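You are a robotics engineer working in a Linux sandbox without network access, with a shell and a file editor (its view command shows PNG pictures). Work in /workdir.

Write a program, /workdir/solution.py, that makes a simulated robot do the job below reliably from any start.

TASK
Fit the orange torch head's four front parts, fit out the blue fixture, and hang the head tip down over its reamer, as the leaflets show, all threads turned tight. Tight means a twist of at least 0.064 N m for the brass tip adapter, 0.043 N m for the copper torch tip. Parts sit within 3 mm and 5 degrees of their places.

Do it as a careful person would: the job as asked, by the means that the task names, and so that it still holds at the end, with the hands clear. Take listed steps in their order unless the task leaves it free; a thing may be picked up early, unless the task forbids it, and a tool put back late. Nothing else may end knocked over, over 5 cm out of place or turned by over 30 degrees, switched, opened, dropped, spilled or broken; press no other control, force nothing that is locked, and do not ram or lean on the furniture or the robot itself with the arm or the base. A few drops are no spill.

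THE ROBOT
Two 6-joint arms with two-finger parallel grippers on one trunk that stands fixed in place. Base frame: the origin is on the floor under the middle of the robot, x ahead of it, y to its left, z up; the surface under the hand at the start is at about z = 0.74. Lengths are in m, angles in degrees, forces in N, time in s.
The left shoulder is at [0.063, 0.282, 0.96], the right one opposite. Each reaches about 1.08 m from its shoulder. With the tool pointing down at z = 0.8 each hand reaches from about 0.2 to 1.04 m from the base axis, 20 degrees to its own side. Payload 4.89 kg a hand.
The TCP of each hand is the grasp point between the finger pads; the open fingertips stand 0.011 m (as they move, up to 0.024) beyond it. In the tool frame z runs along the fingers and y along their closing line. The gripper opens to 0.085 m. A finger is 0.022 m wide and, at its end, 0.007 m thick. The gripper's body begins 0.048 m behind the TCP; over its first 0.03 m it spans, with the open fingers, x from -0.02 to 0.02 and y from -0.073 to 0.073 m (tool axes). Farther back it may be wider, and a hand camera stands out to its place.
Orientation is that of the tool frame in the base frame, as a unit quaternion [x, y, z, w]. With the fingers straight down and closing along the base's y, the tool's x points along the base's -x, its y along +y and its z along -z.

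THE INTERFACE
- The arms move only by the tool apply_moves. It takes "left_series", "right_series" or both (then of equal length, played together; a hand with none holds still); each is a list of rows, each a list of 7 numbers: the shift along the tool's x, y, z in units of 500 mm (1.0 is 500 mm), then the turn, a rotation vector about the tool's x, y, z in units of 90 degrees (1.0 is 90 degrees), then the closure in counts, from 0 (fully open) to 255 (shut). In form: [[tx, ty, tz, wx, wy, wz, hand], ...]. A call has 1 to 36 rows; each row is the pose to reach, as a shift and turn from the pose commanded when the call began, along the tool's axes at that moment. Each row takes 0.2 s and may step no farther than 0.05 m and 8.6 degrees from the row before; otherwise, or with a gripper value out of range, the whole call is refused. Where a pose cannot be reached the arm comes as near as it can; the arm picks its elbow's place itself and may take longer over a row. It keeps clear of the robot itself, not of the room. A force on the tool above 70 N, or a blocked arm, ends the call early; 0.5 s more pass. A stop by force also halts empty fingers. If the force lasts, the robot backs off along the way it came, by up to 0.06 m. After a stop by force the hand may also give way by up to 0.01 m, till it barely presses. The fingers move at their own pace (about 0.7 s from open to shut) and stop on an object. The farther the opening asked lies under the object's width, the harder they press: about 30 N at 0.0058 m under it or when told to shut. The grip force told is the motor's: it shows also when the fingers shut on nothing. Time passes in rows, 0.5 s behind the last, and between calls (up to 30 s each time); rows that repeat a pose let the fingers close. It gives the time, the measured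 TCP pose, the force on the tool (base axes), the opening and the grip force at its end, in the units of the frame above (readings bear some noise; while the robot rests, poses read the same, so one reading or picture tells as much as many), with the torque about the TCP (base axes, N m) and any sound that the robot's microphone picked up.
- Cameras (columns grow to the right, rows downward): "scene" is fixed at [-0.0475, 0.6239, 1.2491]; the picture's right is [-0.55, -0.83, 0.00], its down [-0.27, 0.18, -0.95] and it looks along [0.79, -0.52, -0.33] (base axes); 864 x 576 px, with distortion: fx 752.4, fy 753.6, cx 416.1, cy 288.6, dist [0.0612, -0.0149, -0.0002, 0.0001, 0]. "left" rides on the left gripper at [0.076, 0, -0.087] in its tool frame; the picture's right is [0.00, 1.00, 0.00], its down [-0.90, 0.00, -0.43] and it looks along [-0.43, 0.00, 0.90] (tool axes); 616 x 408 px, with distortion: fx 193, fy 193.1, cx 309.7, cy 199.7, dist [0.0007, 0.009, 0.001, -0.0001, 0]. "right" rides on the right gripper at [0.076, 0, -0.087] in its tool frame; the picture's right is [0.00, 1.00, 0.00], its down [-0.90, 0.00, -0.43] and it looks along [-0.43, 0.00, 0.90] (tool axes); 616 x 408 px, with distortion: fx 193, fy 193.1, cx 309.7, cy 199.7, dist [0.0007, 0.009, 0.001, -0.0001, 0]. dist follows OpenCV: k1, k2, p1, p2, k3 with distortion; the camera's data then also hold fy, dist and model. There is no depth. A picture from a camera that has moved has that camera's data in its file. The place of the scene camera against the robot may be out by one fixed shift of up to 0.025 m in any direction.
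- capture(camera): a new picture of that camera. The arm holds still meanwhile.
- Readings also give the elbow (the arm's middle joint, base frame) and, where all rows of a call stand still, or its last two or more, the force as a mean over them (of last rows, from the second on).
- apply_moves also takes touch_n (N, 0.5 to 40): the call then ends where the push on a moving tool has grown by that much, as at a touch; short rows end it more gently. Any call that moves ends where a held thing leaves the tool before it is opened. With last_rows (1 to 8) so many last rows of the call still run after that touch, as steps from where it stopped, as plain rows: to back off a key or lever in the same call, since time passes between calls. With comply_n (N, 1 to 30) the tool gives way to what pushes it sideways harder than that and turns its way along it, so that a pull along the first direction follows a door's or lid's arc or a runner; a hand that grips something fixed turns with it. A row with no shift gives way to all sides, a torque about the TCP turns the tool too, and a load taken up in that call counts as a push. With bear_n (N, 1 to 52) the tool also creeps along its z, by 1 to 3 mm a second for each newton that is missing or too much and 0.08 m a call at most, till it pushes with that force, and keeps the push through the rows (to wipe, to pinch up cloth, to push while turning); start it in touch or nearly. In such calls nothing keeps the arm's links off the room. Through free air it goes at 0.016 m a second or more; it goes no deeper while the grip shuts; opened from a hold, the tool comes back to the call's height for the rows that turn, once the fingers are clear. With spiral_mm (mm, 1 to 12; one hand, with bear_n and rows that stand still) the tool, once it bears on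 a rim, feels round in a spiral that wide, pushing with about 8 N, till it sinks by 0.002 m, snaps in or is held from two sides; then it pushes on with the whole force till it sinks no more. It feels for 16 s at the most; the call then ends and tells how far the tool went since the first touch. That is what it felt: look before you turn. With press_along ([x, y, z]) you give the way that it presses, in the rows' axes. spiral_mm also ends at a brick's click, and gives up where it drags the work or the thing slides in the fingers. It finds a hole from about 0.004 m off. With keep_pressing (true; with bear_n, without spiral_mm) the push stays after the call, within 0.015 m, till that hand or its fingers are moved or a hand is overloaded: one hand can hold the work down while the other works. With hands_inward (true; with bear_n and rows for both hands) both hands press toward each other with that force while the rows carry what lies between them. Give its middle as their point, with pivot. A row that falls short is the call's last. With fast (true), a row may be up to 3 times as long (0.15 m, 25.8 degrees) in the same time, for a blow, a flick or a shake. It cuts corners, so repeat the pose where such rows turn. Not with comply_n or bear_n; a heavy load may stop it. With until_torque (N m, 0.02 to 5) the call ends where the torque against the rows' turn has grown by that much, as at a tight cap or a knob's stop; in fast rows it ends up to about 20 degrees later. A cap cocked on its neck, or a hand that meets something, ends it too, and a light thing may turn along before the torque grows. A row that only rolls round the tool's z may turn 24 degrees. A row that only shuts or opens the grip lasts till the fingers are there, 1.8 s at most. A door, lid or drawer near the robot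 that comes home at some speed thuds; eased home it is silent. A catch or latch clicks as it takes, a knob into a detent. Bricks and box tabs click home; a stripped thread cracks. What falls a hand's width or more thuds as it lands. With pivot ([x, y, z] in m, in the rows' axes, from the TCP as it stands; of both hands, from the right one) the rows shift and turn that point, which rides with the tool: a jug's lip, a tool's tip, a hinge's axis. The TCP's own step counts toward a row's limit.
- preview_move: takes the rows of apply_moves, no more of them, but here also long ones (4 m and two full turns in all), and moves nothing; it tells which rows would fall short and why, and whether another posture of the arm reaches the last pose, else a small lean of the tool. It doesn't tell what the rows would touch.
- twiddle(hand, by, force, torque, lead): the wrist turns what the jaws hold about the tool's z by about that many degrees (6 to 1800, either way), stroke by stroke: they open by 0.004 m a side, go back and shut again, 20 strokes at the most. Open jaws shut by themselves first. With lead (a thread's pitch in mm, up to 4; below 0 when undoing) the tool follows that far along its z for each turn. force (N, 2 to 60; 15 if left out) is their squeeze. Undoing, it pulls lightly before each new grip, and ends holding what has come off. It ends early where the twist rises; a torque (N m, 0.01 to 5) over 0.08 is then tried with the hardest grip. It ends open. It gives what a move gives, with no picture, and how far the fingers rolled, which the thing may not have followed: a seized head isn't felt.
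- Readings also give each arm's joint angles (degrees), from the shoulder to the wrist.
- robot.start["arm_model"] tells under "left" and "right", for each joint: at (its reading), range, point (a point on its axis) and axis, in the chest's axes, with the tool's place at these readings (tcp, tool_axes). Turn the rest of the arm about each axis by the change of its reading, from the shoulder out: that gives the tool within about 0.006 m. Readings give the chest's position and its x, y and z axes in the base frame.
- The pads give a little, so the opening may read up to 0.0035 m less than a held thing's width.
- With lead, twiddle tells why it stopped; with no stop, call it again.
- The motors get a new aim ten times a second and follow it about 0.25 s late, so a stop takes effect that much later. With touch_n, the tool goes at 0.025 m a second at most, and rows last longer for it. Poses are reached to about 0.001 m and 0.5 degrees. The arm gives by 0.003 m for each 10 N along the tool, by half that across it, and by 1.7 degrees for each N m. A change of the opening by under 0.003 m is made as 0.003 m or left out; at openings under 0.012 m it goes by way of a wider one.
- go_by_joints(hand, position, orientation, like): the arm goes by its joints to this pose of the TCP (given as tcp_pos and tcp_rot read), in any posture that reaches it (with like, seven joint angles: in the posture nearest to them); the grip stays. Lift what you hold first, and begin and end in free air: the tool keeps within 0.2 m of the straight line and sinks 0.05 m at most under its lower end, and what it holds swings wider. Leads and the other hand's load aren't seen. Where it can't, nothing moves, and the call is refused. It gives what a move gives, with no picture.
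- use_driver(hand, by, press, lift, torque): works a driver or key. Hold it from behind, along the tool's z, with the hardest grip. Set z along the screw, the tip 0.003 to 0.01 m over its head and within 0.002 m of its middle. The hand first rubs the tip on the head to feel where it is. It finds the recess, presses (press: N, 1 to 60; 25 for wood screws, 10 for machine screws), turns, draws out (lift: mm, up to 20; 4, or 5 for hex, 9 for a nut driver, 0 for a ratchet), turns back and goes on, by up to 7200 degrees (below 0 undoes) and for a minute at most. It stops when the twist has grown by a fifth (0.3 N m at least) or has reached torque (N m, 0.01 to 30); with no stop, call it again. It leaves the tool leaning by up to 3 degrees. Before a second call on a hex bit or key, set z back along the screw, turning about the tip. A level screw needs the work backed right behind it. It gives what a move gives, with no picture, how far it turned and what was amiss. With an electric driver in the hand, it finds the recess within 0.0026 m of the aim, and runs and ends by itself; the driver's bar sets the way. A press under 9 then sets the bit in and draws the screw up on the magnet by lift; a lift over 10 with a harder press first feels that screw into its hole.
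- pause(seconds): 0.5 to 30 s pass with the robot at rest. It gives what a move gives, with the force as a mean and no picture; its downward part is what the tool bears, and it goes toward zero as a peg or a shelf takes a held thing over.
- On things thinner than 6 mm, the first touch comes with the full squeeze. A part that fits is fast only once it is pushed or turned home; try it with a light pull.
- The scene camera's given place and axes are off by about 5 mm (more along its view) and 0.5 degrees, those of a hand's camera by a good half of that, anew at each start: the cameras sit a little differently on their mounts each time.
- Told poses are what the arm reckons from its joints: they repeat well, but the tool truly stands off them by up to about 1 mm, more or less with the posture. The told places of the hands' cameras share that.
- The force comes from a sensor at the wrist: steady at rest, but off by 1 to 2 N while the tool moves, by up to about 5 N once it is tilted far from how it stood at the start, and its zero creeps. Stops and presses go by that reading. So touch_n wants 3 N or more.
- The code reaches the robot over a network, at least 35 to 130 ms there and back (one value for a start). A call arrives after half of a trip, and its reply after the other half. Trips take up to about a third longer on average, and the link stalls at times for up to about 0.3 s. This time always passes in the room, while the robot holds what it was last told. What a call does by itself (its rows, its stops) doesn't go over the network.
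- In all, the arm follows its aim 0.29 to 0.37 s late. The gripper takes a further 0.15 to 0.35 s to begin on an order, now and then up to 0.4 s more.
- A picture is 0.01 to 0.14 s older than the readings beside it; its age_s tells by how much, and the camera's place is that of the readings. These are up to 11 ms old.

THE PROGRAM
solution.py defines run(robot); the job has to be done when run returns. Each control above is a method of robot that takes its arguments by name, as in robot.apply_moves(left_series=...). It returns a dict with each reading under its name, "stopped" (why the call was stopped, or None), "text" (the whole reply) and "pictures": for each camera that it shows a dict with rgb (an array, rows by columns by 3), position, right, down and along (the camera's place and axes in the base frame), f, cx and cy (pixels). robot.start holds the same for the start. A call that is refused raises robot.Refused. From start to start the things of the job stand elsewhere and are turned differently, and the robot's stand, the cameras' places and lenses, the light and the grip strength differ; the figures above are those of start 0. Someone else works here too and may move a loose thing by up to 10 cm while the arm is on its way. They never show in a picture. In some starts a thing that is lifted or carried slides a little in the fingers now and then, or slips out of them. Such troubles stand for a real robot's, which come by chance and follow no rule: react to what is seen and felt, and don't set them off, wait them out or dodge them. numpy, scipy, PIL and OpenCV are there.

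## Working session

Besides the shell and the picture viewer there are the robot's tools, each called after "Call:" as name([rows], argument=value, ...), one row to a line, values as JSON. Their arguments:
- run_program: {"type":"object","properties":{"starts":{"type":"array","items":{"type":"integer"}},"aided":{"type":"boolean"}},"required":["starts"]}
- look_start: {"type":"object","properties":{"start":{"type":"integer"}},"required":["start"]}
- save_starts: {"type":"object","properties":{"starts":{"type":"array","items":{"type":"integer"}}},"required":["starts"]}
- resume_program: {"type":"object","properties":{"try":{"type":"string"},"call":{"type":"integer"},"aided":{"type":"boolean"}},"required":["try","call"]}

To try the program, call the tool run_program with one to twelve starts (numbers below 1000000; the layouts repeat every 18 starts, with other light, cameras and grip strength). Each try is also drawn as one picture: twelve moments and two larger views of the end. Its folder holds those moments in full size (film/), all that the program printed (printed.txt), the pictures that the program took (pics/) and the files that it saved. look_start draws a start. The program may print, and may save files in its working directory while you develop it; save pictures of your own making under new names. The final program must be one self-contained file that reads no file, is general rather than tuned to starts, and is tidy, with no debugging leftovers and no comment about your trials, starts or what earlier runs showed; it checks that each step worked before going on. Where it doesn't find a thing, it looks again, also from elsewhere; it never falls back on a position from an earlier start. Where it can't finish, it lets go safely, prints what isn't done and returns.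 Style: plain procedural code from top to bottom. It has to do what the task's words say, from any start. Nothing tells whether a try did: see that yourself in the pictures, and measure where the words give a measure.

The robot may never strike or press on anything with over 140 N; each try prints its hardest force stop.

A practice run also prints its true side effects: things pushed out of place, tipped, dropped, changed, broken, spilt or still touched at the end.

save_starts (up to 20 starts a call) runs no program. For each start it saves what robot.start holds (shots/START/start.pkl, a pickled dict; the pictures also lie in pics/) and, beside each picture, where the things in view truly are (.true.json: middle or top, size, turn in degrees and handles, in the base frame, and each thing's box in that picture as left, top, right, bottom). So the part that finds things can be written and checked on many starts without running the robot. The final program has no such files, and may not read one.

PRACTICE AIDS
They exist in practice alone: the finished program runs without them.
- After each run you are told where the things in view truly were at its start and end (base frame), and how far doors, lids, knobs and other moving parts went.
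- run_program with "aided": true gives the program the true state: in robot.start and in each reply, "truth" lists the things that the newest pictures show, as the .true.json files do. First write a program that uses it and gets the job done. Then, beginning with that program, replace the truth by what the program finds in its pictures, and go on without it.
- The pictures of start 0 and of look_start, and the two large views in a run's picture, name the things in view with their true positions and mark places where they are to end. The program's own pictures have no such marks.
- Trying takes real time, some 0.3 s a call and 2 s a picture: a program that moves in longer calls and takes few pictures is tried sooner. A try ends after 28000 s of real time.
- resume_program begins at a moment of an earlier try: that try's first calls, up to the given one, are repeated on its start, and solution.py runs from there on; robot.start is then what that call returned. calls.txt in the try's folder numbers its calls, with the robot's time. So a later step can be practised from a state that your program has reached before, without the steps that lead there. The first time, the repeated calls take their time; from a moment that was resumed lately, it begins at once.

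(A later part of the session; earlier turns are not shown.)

```bash
cd /workdir && cat src/e_*.py src/f_*.py
```

```text
# ---------------------------------------------------------------- finding things

WORKPLACE = (-245, 300, -720, 420)
SURE = 0.45
GONE = 0.13
PASSABLE = {"tip": 0.15, "adapter": 0.2, "reamer": 0.24}


def level_grid(xs, ys, z):
    return np.stack([*np.meshgrid(xs, ys, indexing="ij"), np.full((len(xs), len(ys)), z)], -1)


def guess_fixture(views):
    """Where a plate with its block covers the most blue; returns that pose and the share of blue there."""
    step = 0.005
    xs, ys = np.arange(0.1, 1.2, step), np.arange(-0.9, 0.9, step)
    maps = []
    for *_, top in (PLATE, BLOCK):
        blue, seen = 0.2, 0.4
        for view in views:
            red, green, bluish = np.moveaxis(view["smooth"], -1, 0)
            pixels = project(view, level_grid(xs, ys, TABLE + top * MM))
            free = in_the_open(view, pixels)
            blue = blue + free * sample(((bluish > 1.8 * red + 25) & (bluish > 1.4 * green)).astype(np.float32), pixels)
            seen = seen + free
        maps.append((blue / seen).astype(np.float32))
    around = level_grid(np.arange(-72, 73) * step, np.arange(-72, 73) * step, 0)
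    best, best_share = None, 0.0
    for yaw in np.arange(-90, 90, 2.0):
        x, y, _ = np.moveaxis(around @ turn(UP, yaw) / MM, -1, 0)
        masks = [((x > x0) & (x < x1) & (y > y0) & (y < y1)).astype(np.float32) for x0, x1, y0, y1, _ in (PLATE, BLOCK)]
        shares = sum(cv2.filter2D(blue, -1, mask) for blue, mask in zip(maps, masks)) / np.sum(masks)
        i, j = np.unravel_index(shares.argmax(), shares.shape)
        if shares[i, j] > best_share:
            best, best_share = pose([xs[i], ys[j], TABLE], turn(UP, yaw)), shares[i, j]
    return best, best_share


def find_fixture(views):
    """The fixture's pose, or None if the views do not show it well."""
    guess, _ = guess_fixture(views)
    about = guess @ pose([0, (PLATE[2] + PLATE[3]) * MM, 0], turn(UP, 180))
    (_, chance), (frame, share) = sorted((fit_fixture(HANDS[0], views, start, (8, 8, 6, 5, 4, 3, 2, 2), calibrate=False)
                                          for start in (guess, about)), key=lambda fit: fit[1])
    return frame if share > max(0.24, 1.4 * chance) else None


def add_clues(view):
    """Give a view maps of its edges' directions and of the parts' colours; the first of those colours marks the edges."""
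    if "edges" in view:
        return
    free = view["free"] > 0
    down, across = np.gradient(cv2.GaussianBlur(view["smooth"], (0, 0), 0.6), axis=(0, 1))
    power = (across ** 2 + down ** 2).mean(2)
    view["edges"] = np.dstack([(across ** 2 - down ** 2).mean(2), (2 * across * down).mean(2)]) / (power[..., None] + 16)
    tints = -np.diff(np.log(view["smooth"] + 10), axis=2)
    tints -= arms[view["hand"]].setdefault("cast", np.median(tints[free], 0))
    hue = np.degrees(np.arctan2(tints[..., 1], tints[..., 0]))
    vivid = np.clip(np.linalg.norm(tints, axis=2) / 0.14 - 0.9, 0, 1)
    light = view["smooth"].max(2)
    dark = np.clip(3.6 - 5 * light / np.percentile(light[free], 60), 0, 1) * (1 - 0.7 * vivid)
    shades = [dark] + [vivid * np.clip(2.2 - abs(hue - own) / 10, 0, 1) for own in HUES.values()]
    view["colours"] = np.uint8(255 * np.dstack([power > 14, *shades]))


@functools.cache
def cage(*half):
    """Points just outside a solid of these half sizes."""
    across = np.array(half[:-1]) / MM + 1
    ring = circle((0, 0, 0), *across, 16) if len(across) == 1 else polygon(oblong((0, 0, 0), *across), 30)
    return np.vstack([ring[:, :3] + side * half[-1] * UP for side in (-1, 0, 1)])


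def unexplained(view, solids):
    """A copy of the view in which the pixels that these solids account for are left out."""
    add_clues(view)
    free, camera = view["free"].copy(), camera_of(view)
    for frame, half in solids:
        points = into_base(frame, cage(*half))
        points = points[into_frame(camera, points)[:, 2] > 0.01]
        if len(points):
            cv2.fillConvexPoly(free, cv2.convexHull(np.round(project(view, points, camera)).astype(np.int32)), 0)
    return dict(view, free=free, distances={})


def distances_to(view, colour):
    """A map of the distance, in quarter pixels, to the nearest pixel of a colour."""
    if colour not in view["distances"]:
        marked = (view["colours"][..., colour_number(colour)] > 127) * view["free"]
        view["distances"][colour] = cv2.convertScaleAbs(np.minimum(cv2.distanceTransform(1 - marked, cv2.DIST_L2, 3), 63), alpha=4)
    return view["distances"][colour]


def edge_match(view, frame, edges, shifts):
    """For each shift of a model: the sum of the picture's edges along the model's own, and how many are in sight."""
    across, down = edge_pixels(view, frame, edges)[1].T
    pixels = project(view, np.float32(into_base(frame, edges[:, :3])) + np.float32(shifts[:, None]))
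    clues, seen = sample(view["edges"], pixels), in_the_open(view, pixels)
    return np.array([(seen * clues[..., 0]) @ (across ** 2 - down ** 2) + (seen * clues[..., 1]) @ (2 * across * down), seen.sum(1)])


def best_leaflet(views, frames, shifts):
    found = []
    for frame in frames:
        total, seen = sum(edge_match(view, frame, LEAFLET_EDGES, shifts) for view in views)
        scores = total / (seen + 20)
        found.append((scores.max(), shifted(frame, shifts[scores.argmax()])))
    return max(found, key=lambda one: one[0])


def find_leaflets(views):
    """The poses of the two leaflets' stands behind the fixture."""
    views = [unexplained(view, fixture_solids(world["fixture"])) for view in views]
    blurred = [dict(view, edges=cv2.GaussianBlur(view["edges"], (0, 0), 1.5)) for view in views]
    wide = level_grid(np.arange(-0.14, 0.15, 0.008), np.arange(-0.05, 0.05, 0.01), 0).reshape(-1, 3)
    near = level_grid(np.arange(-0.008, 0.009, 0.002), np.arange(-0.008, 0.009, 0.002), 0).reshape(-1, 3)
    found = []
    for y in np.arange(-0.8, 0.6, 0.1):
        _, frame = best_leaflet(blurred, [world["fixture"] @ pose([0.22, y, 0], turn(UP, yaw)) for yaw in range(-36, 37, 3)], wide)
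        found.append(best_leaflet(views, [frame @ pose(axes=turn(UP, yaw)) for yaw in np.arange(-2, 2.1, 0.5)], near))
    found.sort(key=lambda one: -one[0])
    first = found[0][1]
    return [first, next(frame for _, frame in found if np.linalg.norm(frame[:3, 3] - first[:3, 3]) > 0.38)]


def likeness(views, kind, frame, shifts=np.zeros((1, 3))):
    """For each shift of a part's pose, how well the views show its outline and its colours there, up to 1."""
    edge, seen, colour, coloured = np.zeros(len(shifts)), 12.0, 0.3, 0.3
    skin, numbers = skin_of(kind)
    for view in views:
        add_clues(view)
        eye = into_frame(frame, camera_of(view)[:3, 3])
        edges = np.vstack([outline(kind, eye)] + ([streaks(kind, eye)] if kind in STREAKED and lying(frame) else []))
        edges = edges[::1 + (len(shifts) > 1) * len(edges) // 70]
        total, count = edge_match(view, frame, edges, shifts)
        edge, seen = edge + total, seen + 0.85 * count + 0.15 * len(edges)
        if numbers.any():
            shown = np.flatnonzero(unshaded(kind, skin, eye) & (numbers > 0))
            shown = shown[::1 + len(shown) // 16]
            pixels = project(view, into_base(frame, skin[shown] * [0.7, 0.7, 1]) + shifts[:, None])
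            tints, free = sample(view["colours"], pixels)[:, np.arange(len(shown)), numbers[shown]], in_the_open(view, pixels)
            colour, coloured = colour + (tints / 255 * free).sum(1), coloured + free.sum(1)
    return edge / seen * (0.2 + 0.8 * np.minimum(colour / coloured / 0.7, 1))


def views_of(views, kind, frame, count):
    """The views that show most of the part from nearest."""
    points = into_base(frame, skin_of(kind)[0][::3])
    merits = [np.mean(in_the_open(view, project(view, points))) ** 2 / np.linalg.norm(camera_of(view)[:3, 3] - points.mean(0))
              for view in views]
    return [views[k] for k in np.argsort(merits)[::-1][:count] if merits[k] > 0.3]


def plausible(views, kind, height, points):
    """Which points look, in most views, as if the part's axis passed through them at this height of the part."""
    _, _, radius, _, colour, _ = next(section for section in SECTIONS[kind] if section[1] > height)
    agree, seen = np.zeros((2, len(points)))
    for view in views if len(points) else ():
        pixels = project(view, points)
        local = into_frame(camera_of(view), points)
        weights = in_the_open(view, pixels) / np.sum(local ** 2, 1) ** 2
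        apart = sample(distances_to(view, colour), pixels) / 4 * local[:, 2] / view["lens"][0, 0]
        agree += weights * (apart < radius * MM * (0.5 if colour_number(colour) else 1))
        seen += weights
    return agree > 0.55 * seen + 10


def attitudes(kind, fallen):
    """The ways that a part can rest on a level surface, as frames with the part's first mark over the origin."""
    period = {"spatter cup": 180}.get(kind, 1)
    if fallen:
        yaws = np.arange(0, 360, np.clip(0.6 / length_of(kind), 4, 15))
        turns = [turn(UP, yaw) @ turn(EX, tilt) @ turn(UP, spin)
                 for yaw in yaws for tilt in LYING_TILTS.get(kind, [90]) for spin in range(0, period, 90)]
        turns += [turn(UP, spin) @ turn(EX, 180) for spin in range(0, period, 6) if kind not in HEAVY + EITHER_WAY]
    else:
        turns = [turn(UP, spin) for spin in range(0, period, 6)]
    return [pose([*-axes[:2, 2] * MARKS[kind][0] * MM, -np.min(rims_of(kind)[:, :3] @ axes[2])], axes) for axes in turns]


def search(views, kind, spots, fallen, solids):
    """The likeliest poses of a part that rests on one of the spots, clear of the solids."""
    first, *others = MARKS[kind]
    found, hopeful, nearest = [], {}, {}
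    for frame in attitudes(kind, fallen):
        level = round(into_base(frame, first * MM * UP)[2], 3)
        if level not in hopeful:
            hopeful[level] = spots[plausible(views, kind, first, spots + level * UP)]
        left = hopeful[level]
        for height in others:
            left = left[plausible(views, kind, height, left + into_base(frame, height * MM * UP))]
        for solid in solids if len(left) else ():
            left = left[distance_to(solid, left + middle_of(kind, frame)) > 0.002]
        tiles = np.floor(left[:, :2] / 0.05) @ [1000, 1]
        for tile in np.unique(tiles):
            group = left[tiles == tile]
            there = shifted(frame, group.mean(0))
            if tile not in nearest:
                nearest[tile] = views_of(views, kind, there, 3)
            scores = likeness(nearest[tile], kind, there, group - group.mean(0))
            found.append((scores.max(), shifted(frame, group[scores.argmax()])))
    return [frame for _, frame in sorted(found, key=lambda one: -one[0])]


def resting_fit(views, kind, frame, slack=0.002):
    """Fit a part that keeps resting as it does; returns its pose and its likeness."""
    near = views_of(views, kind, frame, 4)
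    swivel = 0.25 if tilt_of(frame) < 20 and kind in THREADS else min(0.2, 2 * slack / length_of(kind))
    frame, _ = fit_part(near, kind, frame, [slack, slack, 0.0004, 0, 0, swivel])
    return frame, likeness(near, kind, frame)[0]


def spots_in(area):
    """A fine grid on the table and on the fixture's level faces; the area is given in the fixture's frame."""
    spots = level_grid(np.arange(max(area[0], WORKPLACE[0]), area[1], 2.5), np.arange(area[2], area[3], 2.5), 0.0).reshape(-1, 3)
    x, y, _ = spots.T
    for x0, x1, y0, y1, top in (PLATE, BLOCK, TRAY):
        spots[(x > x0) & (x < x1) & (y > y0) & (y < y1), 2] = top
    return into_base(world["fixture"], spots * MM)


def area_round(point, reach):
    x, y, _ = into_frame(world["fixture"], point) / MM
    return x - reach, x + reach, y - reach, y + reach


def sightings(views, part, area, thorough=False):
    """The likeliest poses of a part in an area, well apart from each other, each with its likeness."""
    kind, spots = part["kind"], spots_in(area)
    others, fixture = world["leaflets"] + part_solids(part), fixture_solids(world["fixture"])
    views = [unexplained(view, others) for view in views]
    found = []
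    if kind in SOCKETS:
        found.append(resting_fit(views, kind, world["fixture"] @ pose(np.array(SOCKETS[kind]) * MM), 0.0007))
    walls = [wall for box in (PLATE, BLOCK, TRAY) for wall in walls_of(world["fixture"], *box)]
    views = [unexplained(view, walls + fixture[3:] if thorough else fixture) for view in views]
    for fallen in (False, True):
        if max([0] + [score for _, score in found]) < SURE:
            found += [resting_fit(views, kind, frame) for frame in search(views, kind, spots, fallen, others + fixture)[:6 + 8 * thorough]]
    distinct = []
    for frame, score in sorted(found, key=lambda one: -one[1] - 0.03 * (tilt_of(one[0]) < 20)):
        if all(math.dist(middle_of(kind, frame), middle_of(kind, kept)) > 0.025 for kept, _ in distinct):
            distinct.append((frame, score))
    return distinct


def end_for_end(kind, frame):
    return frame @ pose(UP * length_of(kind), turn(EY, 180))


def tip_turned_right(views, frame):
    """A lying tip's pose, end for end if its width along it fits better that way; a glare between copper flanks counts as copper."""
    heights, across = np.arange(-5, 34.1, 0.25), np.arange(-8, 8.1, 0.25)
    knots = np.array([(z, radius * (1 + 0.015 * flats)) for z0, z1, r0, r1, _, flats in SECTIONS["tip"]
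                      for z, radius in ((z0, r0), (z1, r1))])
    profile = np.float32(ndimage.gaussian_filter1d(np.interp(heights[10:-10], *knots.T, 0, 0), 3))
    votes = np.zeros(2)
    for view in views:
        sideways = unit(np.cross(frame[:3, 2], camera_of(view)[:3, 3] - frame[:3, 3]))
        points = frame[:3, 3] + (heights[:, None, None] * frame[:3, 2] + across[:, None] * sideways) * MM
        copper = np.log(sample(view["smooth"], project(view, points)) + 10) @ [1, 0, -1]
        copper = np.minimum(np.maximum.accumulate(copper, 1), np.maximum.accumulate(copper[:, ::-1], 1)[:, ::-1])
        widths = np.float32(np.interp(copper, np.percentile(copper, [25, 90]), [-0.3, 1.7]).clip(0, 1).sum(1))
        votes += [1 / (1.003 - cv2.matchTemplate(widths, model, cv2.TM_CCOEFF_NORMED).max()) for model in (profile, profile[::-1])]
    return frame if votes[0] > votes[1] else end_for_end("tip", frame)


def unrolled(view, frame, radius, heights):
    """The brightness of the side that a round part shows, a row for each height, and which of that is in sight."""
    x, y, _ = into_frame(frame, camera_of(view)[:3, 3])
    angles = np.arctan2(y, x) + np.linspace(-0.9, 0.9, 25)
    points = (radius * np.c_[np.cos(angles), np.sin(angles), 0 * angles] + heights[:, None, None] * UP) * MM
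    pixels = project(view, into_base(frame, points))
    return np.log(sample(view["smooth"], pixels).mean(2) + 20), in_the_open(view, pixels)


def reserve_turned_right(views, frame):
    """A lying reserve nozzle's pose, set so that its two dark grooves are near its foot."""
    heights, rated = np.arange(5, 27, 0.25), []
    for way in (frame, end_for_end("reserve", frame)):
        dips = 0
        for view in views:
            light, seen = unrolled(view, way, 13.4, heights)
            dips += np.clip(np.minimum(light[:-12], light[12:]) - light[6:-6], 0, 0.1) * seen[6:-6]
        pairs = np.minimum(dips[:-12], dips[12:]).sum(1)
        rated.append((pairs.max(), way @ pose(UP * (heights[12 + pairs.argmax()] - GROOVES) * MM)))
    return max(rated, key=lambda one: one[0])[1]


def diffuser_turned_right(views, frame):
    """The diffuser's pose, set so that its ring of small dark holes is in its upper half."""
    heights, holes = np.arange(16, 5.9, -0.5), 0
    for view in views:
        light, seen = unrolled(view, frame, 10, heights)
        holes += np.sum(np.maximum(np.minimum(light[:, :-6], light[:, 6:]) - light[:, 3:-3], 0) * seen[:, 3:-3], 1)
    return frame if heights[np.argmax(holes)] > 11 else end_for_end("diffuser", frame)


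def head_spun_right(views, frame):
    """The head's pose, spun so that the corners of its foot lie under the bright screws of its red ring."""
    angles = np.radians(np.arange(0, 360, 0.5))
    spokes = np.c_[np.cos(angles), np.sin(angles), 0 * angles]
    points = (27.5 * spokes + np.arange(21, 25.1, 0.5)[:, None, None] * UP) * MM
    total = 0
    for view in views:
        pixels = project(view, into_base(frame, points))
        red, green, _ = np.moveaxis(sample(view["smooth"], pixels) + 5, -1, 0)
        facing = np.sum(spokes * unit(into_frame(frame, camera_of(view)[:3, 3]) - points), -1)
        total += np.sum(np.clip(3 * green / red - 1.5, 0, 1) * np.clip(facing - 0.45, 0, 1) * in_the_open(view, pixels) * np.exp(6j * angles))
    return spun(frame, np.degrees(np.angle(total)) / 6)


# ---------------------------------------------------------------- looking round

STATIONS = [(-120, -300), (-120, -550), (130, -550), (130, -300), (-120, 30), (-120, 270), (130, 270), (130, 30)]
EASIEST_FIRST = [*HEAVY, "spatter cup", "flask", "rest", "nozzle", "reserve", "spray cup", "reamer", "diffuser", "adapter", "tip"]


def look(robot, hand):
    return make_view(hand, robot.capture(camera=hand)["pictures"][hand])


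def viewpoint(hand, spot, distance, yaw, pitch):
    """A free pose, as near to the wanted one as may be, from which the hand's camera sees the spot."""
    changes = [(farther, swerve, lean) for farther in (0, 0.03, 0.06, 0.1, 0.15, 0.2, 0.3)
               for swerve in (0, 25, -25, 50, -50) for lean in (0, 15, -15, 30, -30, 45)]
    solids = obstacles()
    for farther, swerve, lean in sorted(changes, key=lambda c: c[0] / 0.03 + abs(c[1]) / 25 + abs(c[2]) / 15):
        away = distance + farther
        tool = pose(spot, tool_axes(yaw + swerve, pitch + lean)) @ pose([0.18 * away, 0, -away] - arms[hand]["mount"][:3, 3])
        if gaps_at(hand, tool, travelling_balls(None), solids).min() > 0.02 and not mishaps_near(hand, tool):
            return tool
    return None


def look_at(robot, spot, distance, yaw=0, pitch=0, hand=None):
    """Go and take a picture of a spot; the list is empty if the hand cannot get there."""
    hand = hand or HANDS[int(spot[1] < -0.05)]
    tool = viewpoint(hand, spot, distance, yaw, pitch)
    if tool is None or way_to(hand, tool) is None:
        return []
    try:
        travel(robot, hand, tool, 0.014)
    except Stuck:
        return []
    return [look(robot, hand)]


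def look_round(robot, spot, distance, pitch=10):
    return [view for yaw in (-100, 0, 100) for view in look_at(robot, spot, distance, yaw, pitch)]


def look_over(robot, places, distance, yaw=0, pitch=0):
    """Pictures of places on the table, given in mm in the fixture's frame."""
    return [view for place in places
            for view in look_at(robot, into_base(world["fixture"], np.r_[place, 0] * MM), distance, yaw, pitch)]


def table_solid(top):
    return world["fixture"] @ pose([0.1, 0, top - 0.2]), np.array([0.36, 1.0, 0.2])


def locate_fixture(robot):
    """Find the fixture and the leaflets from high above; returns the pictures taken."""
    world["fixture"] = pose([0.5, 0, TABLE])
    world["furniture"] = [table_solid(0.27)]
    views = [make_view(hand, robot.start["pictures"][hand]) for hand in HANDS]
    for hand in HANDS:
        shift_by(robot, hand, UP * max(0, parking_pose(hand)[2, 3] - tool_pose(hand)[2, 3]), 0.04)
    frame = find_fixture(views)
    for place in ((100, 50), (100, -200), (-50, 250), (300, 0)):
        if frame is None:
            views += look_over(robot, [place], 0.42)
            frame = find_fixture(views)
    if frame is None:
        raise Trouble("the blue fixture is nowhere to be seen")
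    world["fixture"] = frame
    world["furniture"] = [table_solid(0.27)]
    views += look_over(robot, [(50, 200), (50, -50), (50, -300), (50, -520)], 0.42, pitch=10)
    world["leaflets"] = [solid for frame in find_leaflets(views) for solid in leaflet_solids(frame)]
    return views


def calibrate(robot, hand):
    """Learn from the fixture how the hand's camera truly sits; returns the fixture's pose as this hand has it, and the pictures."""
    spot = into_base(world["fixture"], [0, -0.12 if hand == "left" else -0.17, 0.02])
    views = []
    for stations in (((100, -10), (0, 10), (-100, -10)), ((-50, -20), (50, -20), (140, 0))):
        views += [view for yaw, pitch in stations for view in look_at(robot, spot, 0.25, yaw, pitch, hand)]
        arms[hand]["correction"] = np.eye(4)
        frame, share = fit_fixture(hand, views, world["fixture"], (8, 8, 6, 5, 4, 3, 2, 1.5, 1.5, 1.5))
        if share > 0.5:
            break
    return frame, views


def easiest_first():
    return sorted(world["parts"], key=lambda part: EASIEST_FIRST.index(part["kind"]))


def survey(robot):
    """Find the fixture, the leaflets and all parts that are in sight."""
    views = locate_fixture(robot)
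    bare = [unexplained(view, world["leaflets"]) for view in views]
    tall = [world["fixture"] @ pose(UP * PLATE[4] * MM)] + search(bare, "head", spots_in(WORKPLACE)[::3], False, [])[:1]
    world["furniture"] = [table_solid(0.125)] + world["leaflets"] + [solid for frame in tall for solid in solids_of("head", frame)]
    views += look_over(robot, STATIONS[:4], 0.26)
    right_frame, right_views = calibrate(robot, "right")
    world["fixture"], left_views = calibrate(robot, "left")
    middle = np.array(STUD) * MM
    arms["right"]["offset"] = into_base(world["fixture"], middle) - into_base(right_frame, middle)
    views += right_views + left_views + look_over(robot, STATIONS[4:], 0.26)
    world["furniture"] = [table_solid(0)] + world["leaflets"] + fixture_solids(world["fixture"])
    doubtful = []
    for part in easiest_first():
        found = sightings(views, part, WORKPLACE)
        if found and found[0][1] > 0.12:
            part["frame"] = found[0][0]
        if not (found and found[0][1] > SURE and tilt_of(found[0][0]) < 20):
            doubtful.append((part, found))
    for part, found in doubtful:
        inspect(robot, part, found)


def inspect(robot, part, found):
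    """Look closely at the places where a part may be, till it is there; tells whether it was."""
    kind, passable = part["kind"], PASSABLE.get(part["kind"], 0.3)
    for pitch, least in ((15, 0.4 * passable), (-15, passable)):
        for guess in [frame for frame, score in found[:3] if score > least]:
            part["frame"], middle = guess, middle_of(kind, guess)
            views = look_round(robot, middle, 0.13 + 0.5 * length_of(kind), pitch)
            for frame, score in sightings(views, part, area_round(middle, 25 + 0.4 * length_of(kind) / MM), thorough=True)[:1]:
                if score > passable:
                    turned_right = {"tip": tip_turned_right, "reserve": reserve_turned_right, "diffuser": diffuser_turned_right}
                    part["frame"] = turned_right[kind](views, frame) if kind in turned_right and lying(frame) else frame
                    return True
    part["frame"] = None
    return False


def check_neighbours(view, part):
    """Forget the places of loose parts that a picture ought to show but does not."""
    eye = camera_of(view)[:3, 3]
    for one in world["parts"]:
        if one is not part and one["frame"] is not None and not one["seated"]:
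            points = into_base(one["frame"], skin_of(one["kind"])[0])
            if math.dist(points.mean(0), eye) < 0.3 and blocked(eye, points, obstacles(one)).mean() < 0.3:
                rest = unexplained(view, part_solids(one))
                if in_the_open(rest, project(rest, points)).mean() > 0.9 and resting_fit([rest], one["kind"], one["frame"])[1] < GONE:
                    lose(one, points.mean(0))


def found_in(robot, part, views, area, thorough):
    """Search fresh views for a part, and for others that have gone astray; tells whether it was there."""
    for view in views:
        check_neighbours(view, part)
    for one in easiest_first():
        if one["frame"] is None and (one is part or one["last"] is not None):
            inspect(robot, one, sightings(views, one, area, thorough))
    return part["frame"] is not None


def find_again(robot, part):
    """Search for a part round where it last was, then all over the table, twice; the hand keeps above its height.

    Every third search begins with the whole table, in case something else near that place has been mistaken for the part.
    """
    distance = max(0.26, 0.16 + length_of(part["kind"]))
    part["searches"] += 1
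    if part["last"] is not None and part["searches"] % 3:
        spot = np.r_[part["last"][:2], TABLE]
        if found_in(robot, part, look_round(robot, spot, distance, 0), area_round(spot, 0.8 * distance / MM), True):
            return
    for yaw in (0, 90):
        views = look_over(robot, STATIONS, distance, yaw) + look_over(robot, [(0, 130), (0, -130), (0, -400)], distance, -90)
        if found_in(robot, part, views, WORKPLACE, yaw > 0):
            return
    raise Lost("the %s is nowhere to be seen" % part["kind"])
```

```bash
cd /workdir && cat src/g_*.py
```

```text
# ---------------------------------------------------------------- choosing grasps

# Where the pads take a part from above: its width there and the heights on its axis, the better one first (mm).
GRIPS = {"head": (52, 76, 90), "torch": (52, 76, 90), "adapter": (12, 18, 28), "diffuser": (20, 13, 21), "tip": (10, 18.5, 24),
         "nozzle": (27, 36, 48), "reserve": (27, 36, 48), "reamer": (13.5, 32.5, 35.5), "rest": (52, 103, 111),
         "spray cup": (34, 20, 24.5), "flask": (38, 55, 63), "spatter cup": (50, 26, 33)}
# The same from the side, and for a part that stands on its head.
SIDE_GRIPS = {"head": (52, 76, 69, 88, 47, 97), "torch": (52, 78, 86, 70, 94, 47), "adapter": (12, 16, 25, 7, 34, -2),
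              "diffuser": (20, 11, 18, 4, 25, -3), "tip": (10, 15, 20.5, 9.5, 26, 4), "nozzle": (27, 36, 46, 24, 54, 12),
              "reserve": (27, 36, 46, 24, 54, 12), "reamer": (24.5, 19, 23.5, 14.5, 28, 10), "rest": (52, 100, 110, 92, 119, 12),
              "spray cup": (34, 22, 26, 18, 30), "flask": (38, 42, 56, 26, 66, 10), "spatter cup": (50, 26, 33, 19, 40, 12)}
HEADSTAND_GRIPS = {**SIDE_GRIPS, "spray cup": (22, 1.5, 0), "spatter cup": (50, 8, 15, 1), "rest": (52, 12, 100, 92)}
# How far the tool may lean from a part's axis when it takes the part to its seat, and when it sets it down on the table.
SEATING_LEANS = {"head": (45, 55, 38), "torch": (-90, -75, -105, -60)}
STANDING_LEANS = (0, -20, 20, -30, 30, -45, 45, -60, 60, -75, -90)
LAYING_LEANS = (-90, 90, -60, 60, -120, 120, -135, 135, -150, 150, -40, 40, 180)
SLANTS = (0, 18, -18, 32, -32)
# After how many degrees of spin a part's shape repeats.
PERIODS = {"head": 60, "spatter cup": 180}
# How much wider than the part the fingers may open, and the drawback of each choice.
ROOMS = {0.007: 2.8, 0.012: 1.0, 0.02: 0.0}
HOVER = 0.03
LIFT = 0.04
LEEWAY = 0.012


def grasp_on(kind, frame, tool, width, to_stand):
    """The base-frame pose of a grasp given in the part's frame, moved so that the fingers keep off the ground, now and at the end."""
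    fingers = finger_balls(width)
    if to_stand:
        tool = shifted(tool, UP * max(0, 0.0035 - lowest(tool, fingers)))
    elif not lying(frame):
        far_side = unit(np.round(tool[:3, 2] * [1, 1, 0], 6))
        tool = shifted(tool, -far_side * max(0, np.max(into_base(tool, fingers[:, :3]) @ far_side) + 0.004 - width / 2))
    tool = frame @ tool
    upward = np.cross(tool[:3, 1], frame[:3, 2]) if lying(frame) else UP
    return shifted(tool, upward * max(0, lowest(frame, hull_of(kind)) + 0.002 - lowest(tool, fingers)) / upward[2])


def girths(kind, grip, width):
    """A part's widths at each millimetre of its axis that lies between the pads."""
    heights = np.arange(0.5, length_of(kind) / MM)
    x, _, z = into_base(grip, heights[:, None] * UP * MM).T
    return 2 * MM * radii_of(kind, heights[(abs(x) < 0.011) & (abs(z + 0.019 - fingertip(width)) < 0.018)])


def grasps_across(kind, frame, leans, to_stand, slanted=False):
    """All grasps across a part with these leans from its axis, each as its drawback, the tool's pose and the width.

    Slanted ones come from aside and use the very fingertips, for a part that lies against something.
    """
    for lean in leans:
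        size, *heights = (HEADSTAND_GRIPS if tilt_of(frame) > 150 else SIDE_GRIPS if lean else GRIPS)[kind]
        asides = [0] if 0 < abs(lean) < 110 or kind in THREADS else [0, 0.006, -0.006]
        if lying(frame):
            spins = np.degrees(np.arctan2(frame[2, 1], frame[2, 0])) + 180 * (lean > 0) + np.array(SLANTS if slanted else [0])
        else:
            spins = range(0, 360, 90 if kind == "spatter cup" else 15)
        for spin, (rank, height), aside in itertools.product(spins, enumerate(heights), asides):
            width = (size - 2 * CUP_STRETCH * round(np.sin(np.radians(spin)) ** 2) * (kind == "spatter cup")) * MM
            beyond = 0.0035 if slanted else max(0.008, width / 4)
            tool = pose(UP * height * MM, tool_axes(spin, lean)) @ pose([aside, 0, beyond - fingertip(width)])
            tool = grasp_on(kind, frame, tool, width, to_stand)
            firm = kind == "spatter cup" or np.sum(girths(kind, inverse(tool) @ frame, width) > 0.88 * width) >= 4
            if firm and tool[2, 2] < 0.3 and gaps(placed(tool, body_balls(width)), solids_of(kind, frame)).min() > -0.002:
                yield lean ** 2 / 1500 + 1.5 * ((rank + 1) // 2) ** 2 + 3 * bool(aside), tool, width


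def grasps_endwise(kind, frame):
    """All grasps on the two ends of a lying part."""
    yaw = angle_about(UP, EY, frame[:3, 2] * [1, 1, 0])
    fingers = finger_balls(length_of(kind))
    for about, aside in itertools.product((0, 180), (0, 0.008, -0.008)):
        tool = pose(middle_of(kind, frame), tool_axes(yaw + about)) @ pose(EX * aside)
        yield 3 * bool(aside), shifted(tool, UP * (lowest(frame, hull_of(kind)) + 0.002 - lowest(tool, fingers))), length_of(kind)


def backed(tool, distance):
    return tool @ pose(-UP * distance)


def standoff(kind, grip):
    """How far the tool has to draw back along its fingers to be well clear of a part."""
    return max(0.05, 0.05 - into_base(grip, UP * length_of(kind))[2] if grip[2, 2] < -0.85 else 0.03 + GRIPS[kind][0] * MM)


def awkwardness(hand, part, frame, grip, widths, way_up):
    """How cramped and how far out it is for the hand at a grasp, behind it and above it; infinite if it cannot be there."""
    tool, way_back, solids = frame @ inverse(grip), standoff(part["kind"], grip), obstacles(part)
    least, mishaps = ROOMY, 0
    for there in (tool, backed(tool, way_back), shifted(tool, UP * way_up), backed(tool, way_back / 2), shifted(tool, UP * way_up / 3)):
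        least = np.minimum(least, gaps_at(hand, there, hand_balls(*widths), solids))
        mishaps = max(mishaps, mishaps_near(hand, there))
        if least.min() < 0.001 or mishaps > 1:
            return np.inf
    joints = joints_for(hand, tool)
    stretch = math.dist(backed(tool, arms[hand]["tool_length"])[:3, 3], arms[hand]["points"][1])
    return (np.sum(np.maximum(0.012 / least - 1, 0)) + 8 * max(0, stretch - 0.65) + abs(joints[5]) / 180
            + abs(abs(joints[4]) - 90) / 90 + 20 * mishaps)


def best_goal(part, grasp, frames, way_up):
    """Which of these poses of a held part suits the hand best; None if none will do."""
    widths = grasp["width"], grasp["width"] + LEEWAY
    costs = [awkwardness(grasp["hand"], part, frame, grasp["grip"], widths, way_up) for frame in frames]
    return frames[int(np.argmin(costs))] if min(costs, default=np.inf) < np.inf else None


def seat_of(part):
    return world["fixture"] @ pose(part["seat"], turn(EX, 180 * (part["kind"] == "torch")))


def hover_over(goal, part, grip, at_seat):
    """The tool's pose from which a held part is lowered to its goal."""
    return shifted(goal, UP * (HOVER + at_seat * part["depth"])) @ inverse(grip)


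def seat_goal(part, grasp):
    """The pose in which a held part is best put on its seat."""
    frames = [spun(seat_of(part), spin) for spin in range(0, 360, PERIODS.get(part["kind"], 15))]
    return best_goal(part, grasp, frames, part["depth"] + HOVER)


def free_spots(part):
    """The most open places on the table, other than the part's own, from where it can best go on to its seat."""
    spots = into_base(world["fixture"], level_grid(np.arange(-190, 200, 15), np.arange(-600, 350, 15), 0).reshape(-1, 3) * MM)
    room = np.min([distance_to(solid, spots + UP * height) for solid in obstacles(part)[1:] for height in (0.01, 0.06)], 0)
    merits = np.minimum(room, 0.09) - 0.12 * np.linalg.norm(spots[:, :2] - [0.55, 0], axis=1) - (room < 0.04)
    merits -= 0.5 * (spots[:, 1] * np.sign(seat_of(part)[1, 3]) < -0.2)
    origin = part["last"] if part["frame"] is None else middle_of(part["kind"], part["frame"])
    merits -= 0.1 * (np.linalg.norm((spots - origin)[:, :2], axis=1) < 0.03)
    chosen = []
    for _ in range(5):
        chosen.append(spots[merits.argmax()])
        merits[np.linalg.norm(spots - chosen[-1], axis=1) < 0.08] = -np.inf
    return np.array(chosen)


def table_frames(kind, grip, pitch, spot):
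    """The poses of a held part that rests on a spot of the table while the tool leans by pitch."""
    frames = [pose(axes=tool_axes(yaw, pitch) @ grip[:3, :3]) for yaw in range(0, 360, 20)]
    return [shifted(frame, spot - np.r_[middle_of(kind, frame)[:2], lowest(frame, hull_of(kind))]) for frame in frames]


def table_goal(part, grasp, standing, spots):
    """Where to set a held part down: upright, or else lying with its top toward the robot; None if there is no such place."""
    kind, grip = part["kind"], grasp["grip"]
    lean = np.degrees(np.arctan2(-grip[0, 2], -grip[2, 2]))
    pitch = lean if standing else lean - np.sign(lean) * LYING_TILTS.get(kind, [90])[0]
    if abs(grip[1, 2]) > 0.5 or abs(lean) > 170:
        pitch = 0
    for spot in spots:
        frames = [frame for frame in table_frames(kind, grip, pitch, spot) if (not lying(frame) or frame[0, 2] < -0.3)
                  and gaps(placed(frame, hull_of(kind)), obstacles(part)[1:]).min() > 0.015]
        goal = best_goal(part, grasp, frames, 0.04)
        if goal is not None:
            return goal
    return None


def best_first(part, candidates):
    """The possible ones among some grasps, for either hand, from the best to the worst."""
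    kind, frame = part["kind"], part["frame"]
    rated = []
    waiting = [(drawback + angle_between(tool[:3, 2], -UP) ** 2 / 1500 + 0.3 * (hand == "right"), hand, inverse(tool) @ frame, width)
               for drawback, tool, width in candidates for hand in HANDS]
    for drawback, hand, grip, width in sorted(waiting, key=lambda one: one[0]):
        while rated and rated[0]["cost"] < drawback + 0.7:
            yield rated.pop(0)
        costs = {}
        for room, penalty in ROOMS.items():
            if np.inf not in costs:
                costs[awkwardness(hand, part, frame, grip, (width, min(width + room, WIDEST)), LIFT) + penalty] = room
        if min(costs) < np.inf:
            rated.append({"cost": drawback + min(costs), "kind": kind, "hand": hand, "grip": grip, "width": width, "room": costs[min(costs)]})
            rated.sort(key=lambda grasp: grasp["cost"])
    yield from rated


def choose_grasp(part, for_seat):
    """How to take a part: so that it can go to its seat if possible, else so that it can be stood up, or at least laid, elsewhere."""
    kind, frame, spots = part["kind"], part["frame"], free_spots(part)
    choices = [("seat", grasps_across(kind, frame, SEATING_LEANS.get(kind, (0,)) if for_seat else (), True)),
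               ("stand", grasps_across(kind, frame, STANDING_LEANS, True)), ("lay", grasps_across(kind, frame, LAYING_LEANS, False))]
    if lying(frame) and length_of(kind) < WIDEST - LEEWAY:
        choices.append(("lay", grasps_endwise(kind, frame)))
    if lying(frame) and kind != "spatter cup":
        choices.append(("lay", grasps_across(kind, frame, LAYING_LEANS, False, slanted=True)))
    for purpose, candidates in choices:
        hopeless = []
        for grasp in best_first(part, candidates):
            hand, grip = grasp["hand"], grasp["grip"]
            if any(hand == one["hand"] and np.allclose(grip[:, 2:], one["grip"][:, 2:], atol=1e-4) for one in hopeless):
                continue
            goal = seat_goal(part, grasp) if purpose == "seat" else table_goal(part, grasp, purpose == "stand", spots)
            if goal is None:
                hopeless += [grasp] * (kind not in PERIODS)
            elif find_way(hand, shifted(frame, UP * LIFT) @ inverse(grip), hover_over(goal, part, grip, purpose == "seat"),
                          obstacles(part), grasp):
                return dict(grasp, purpose=purpose)
    return None
```

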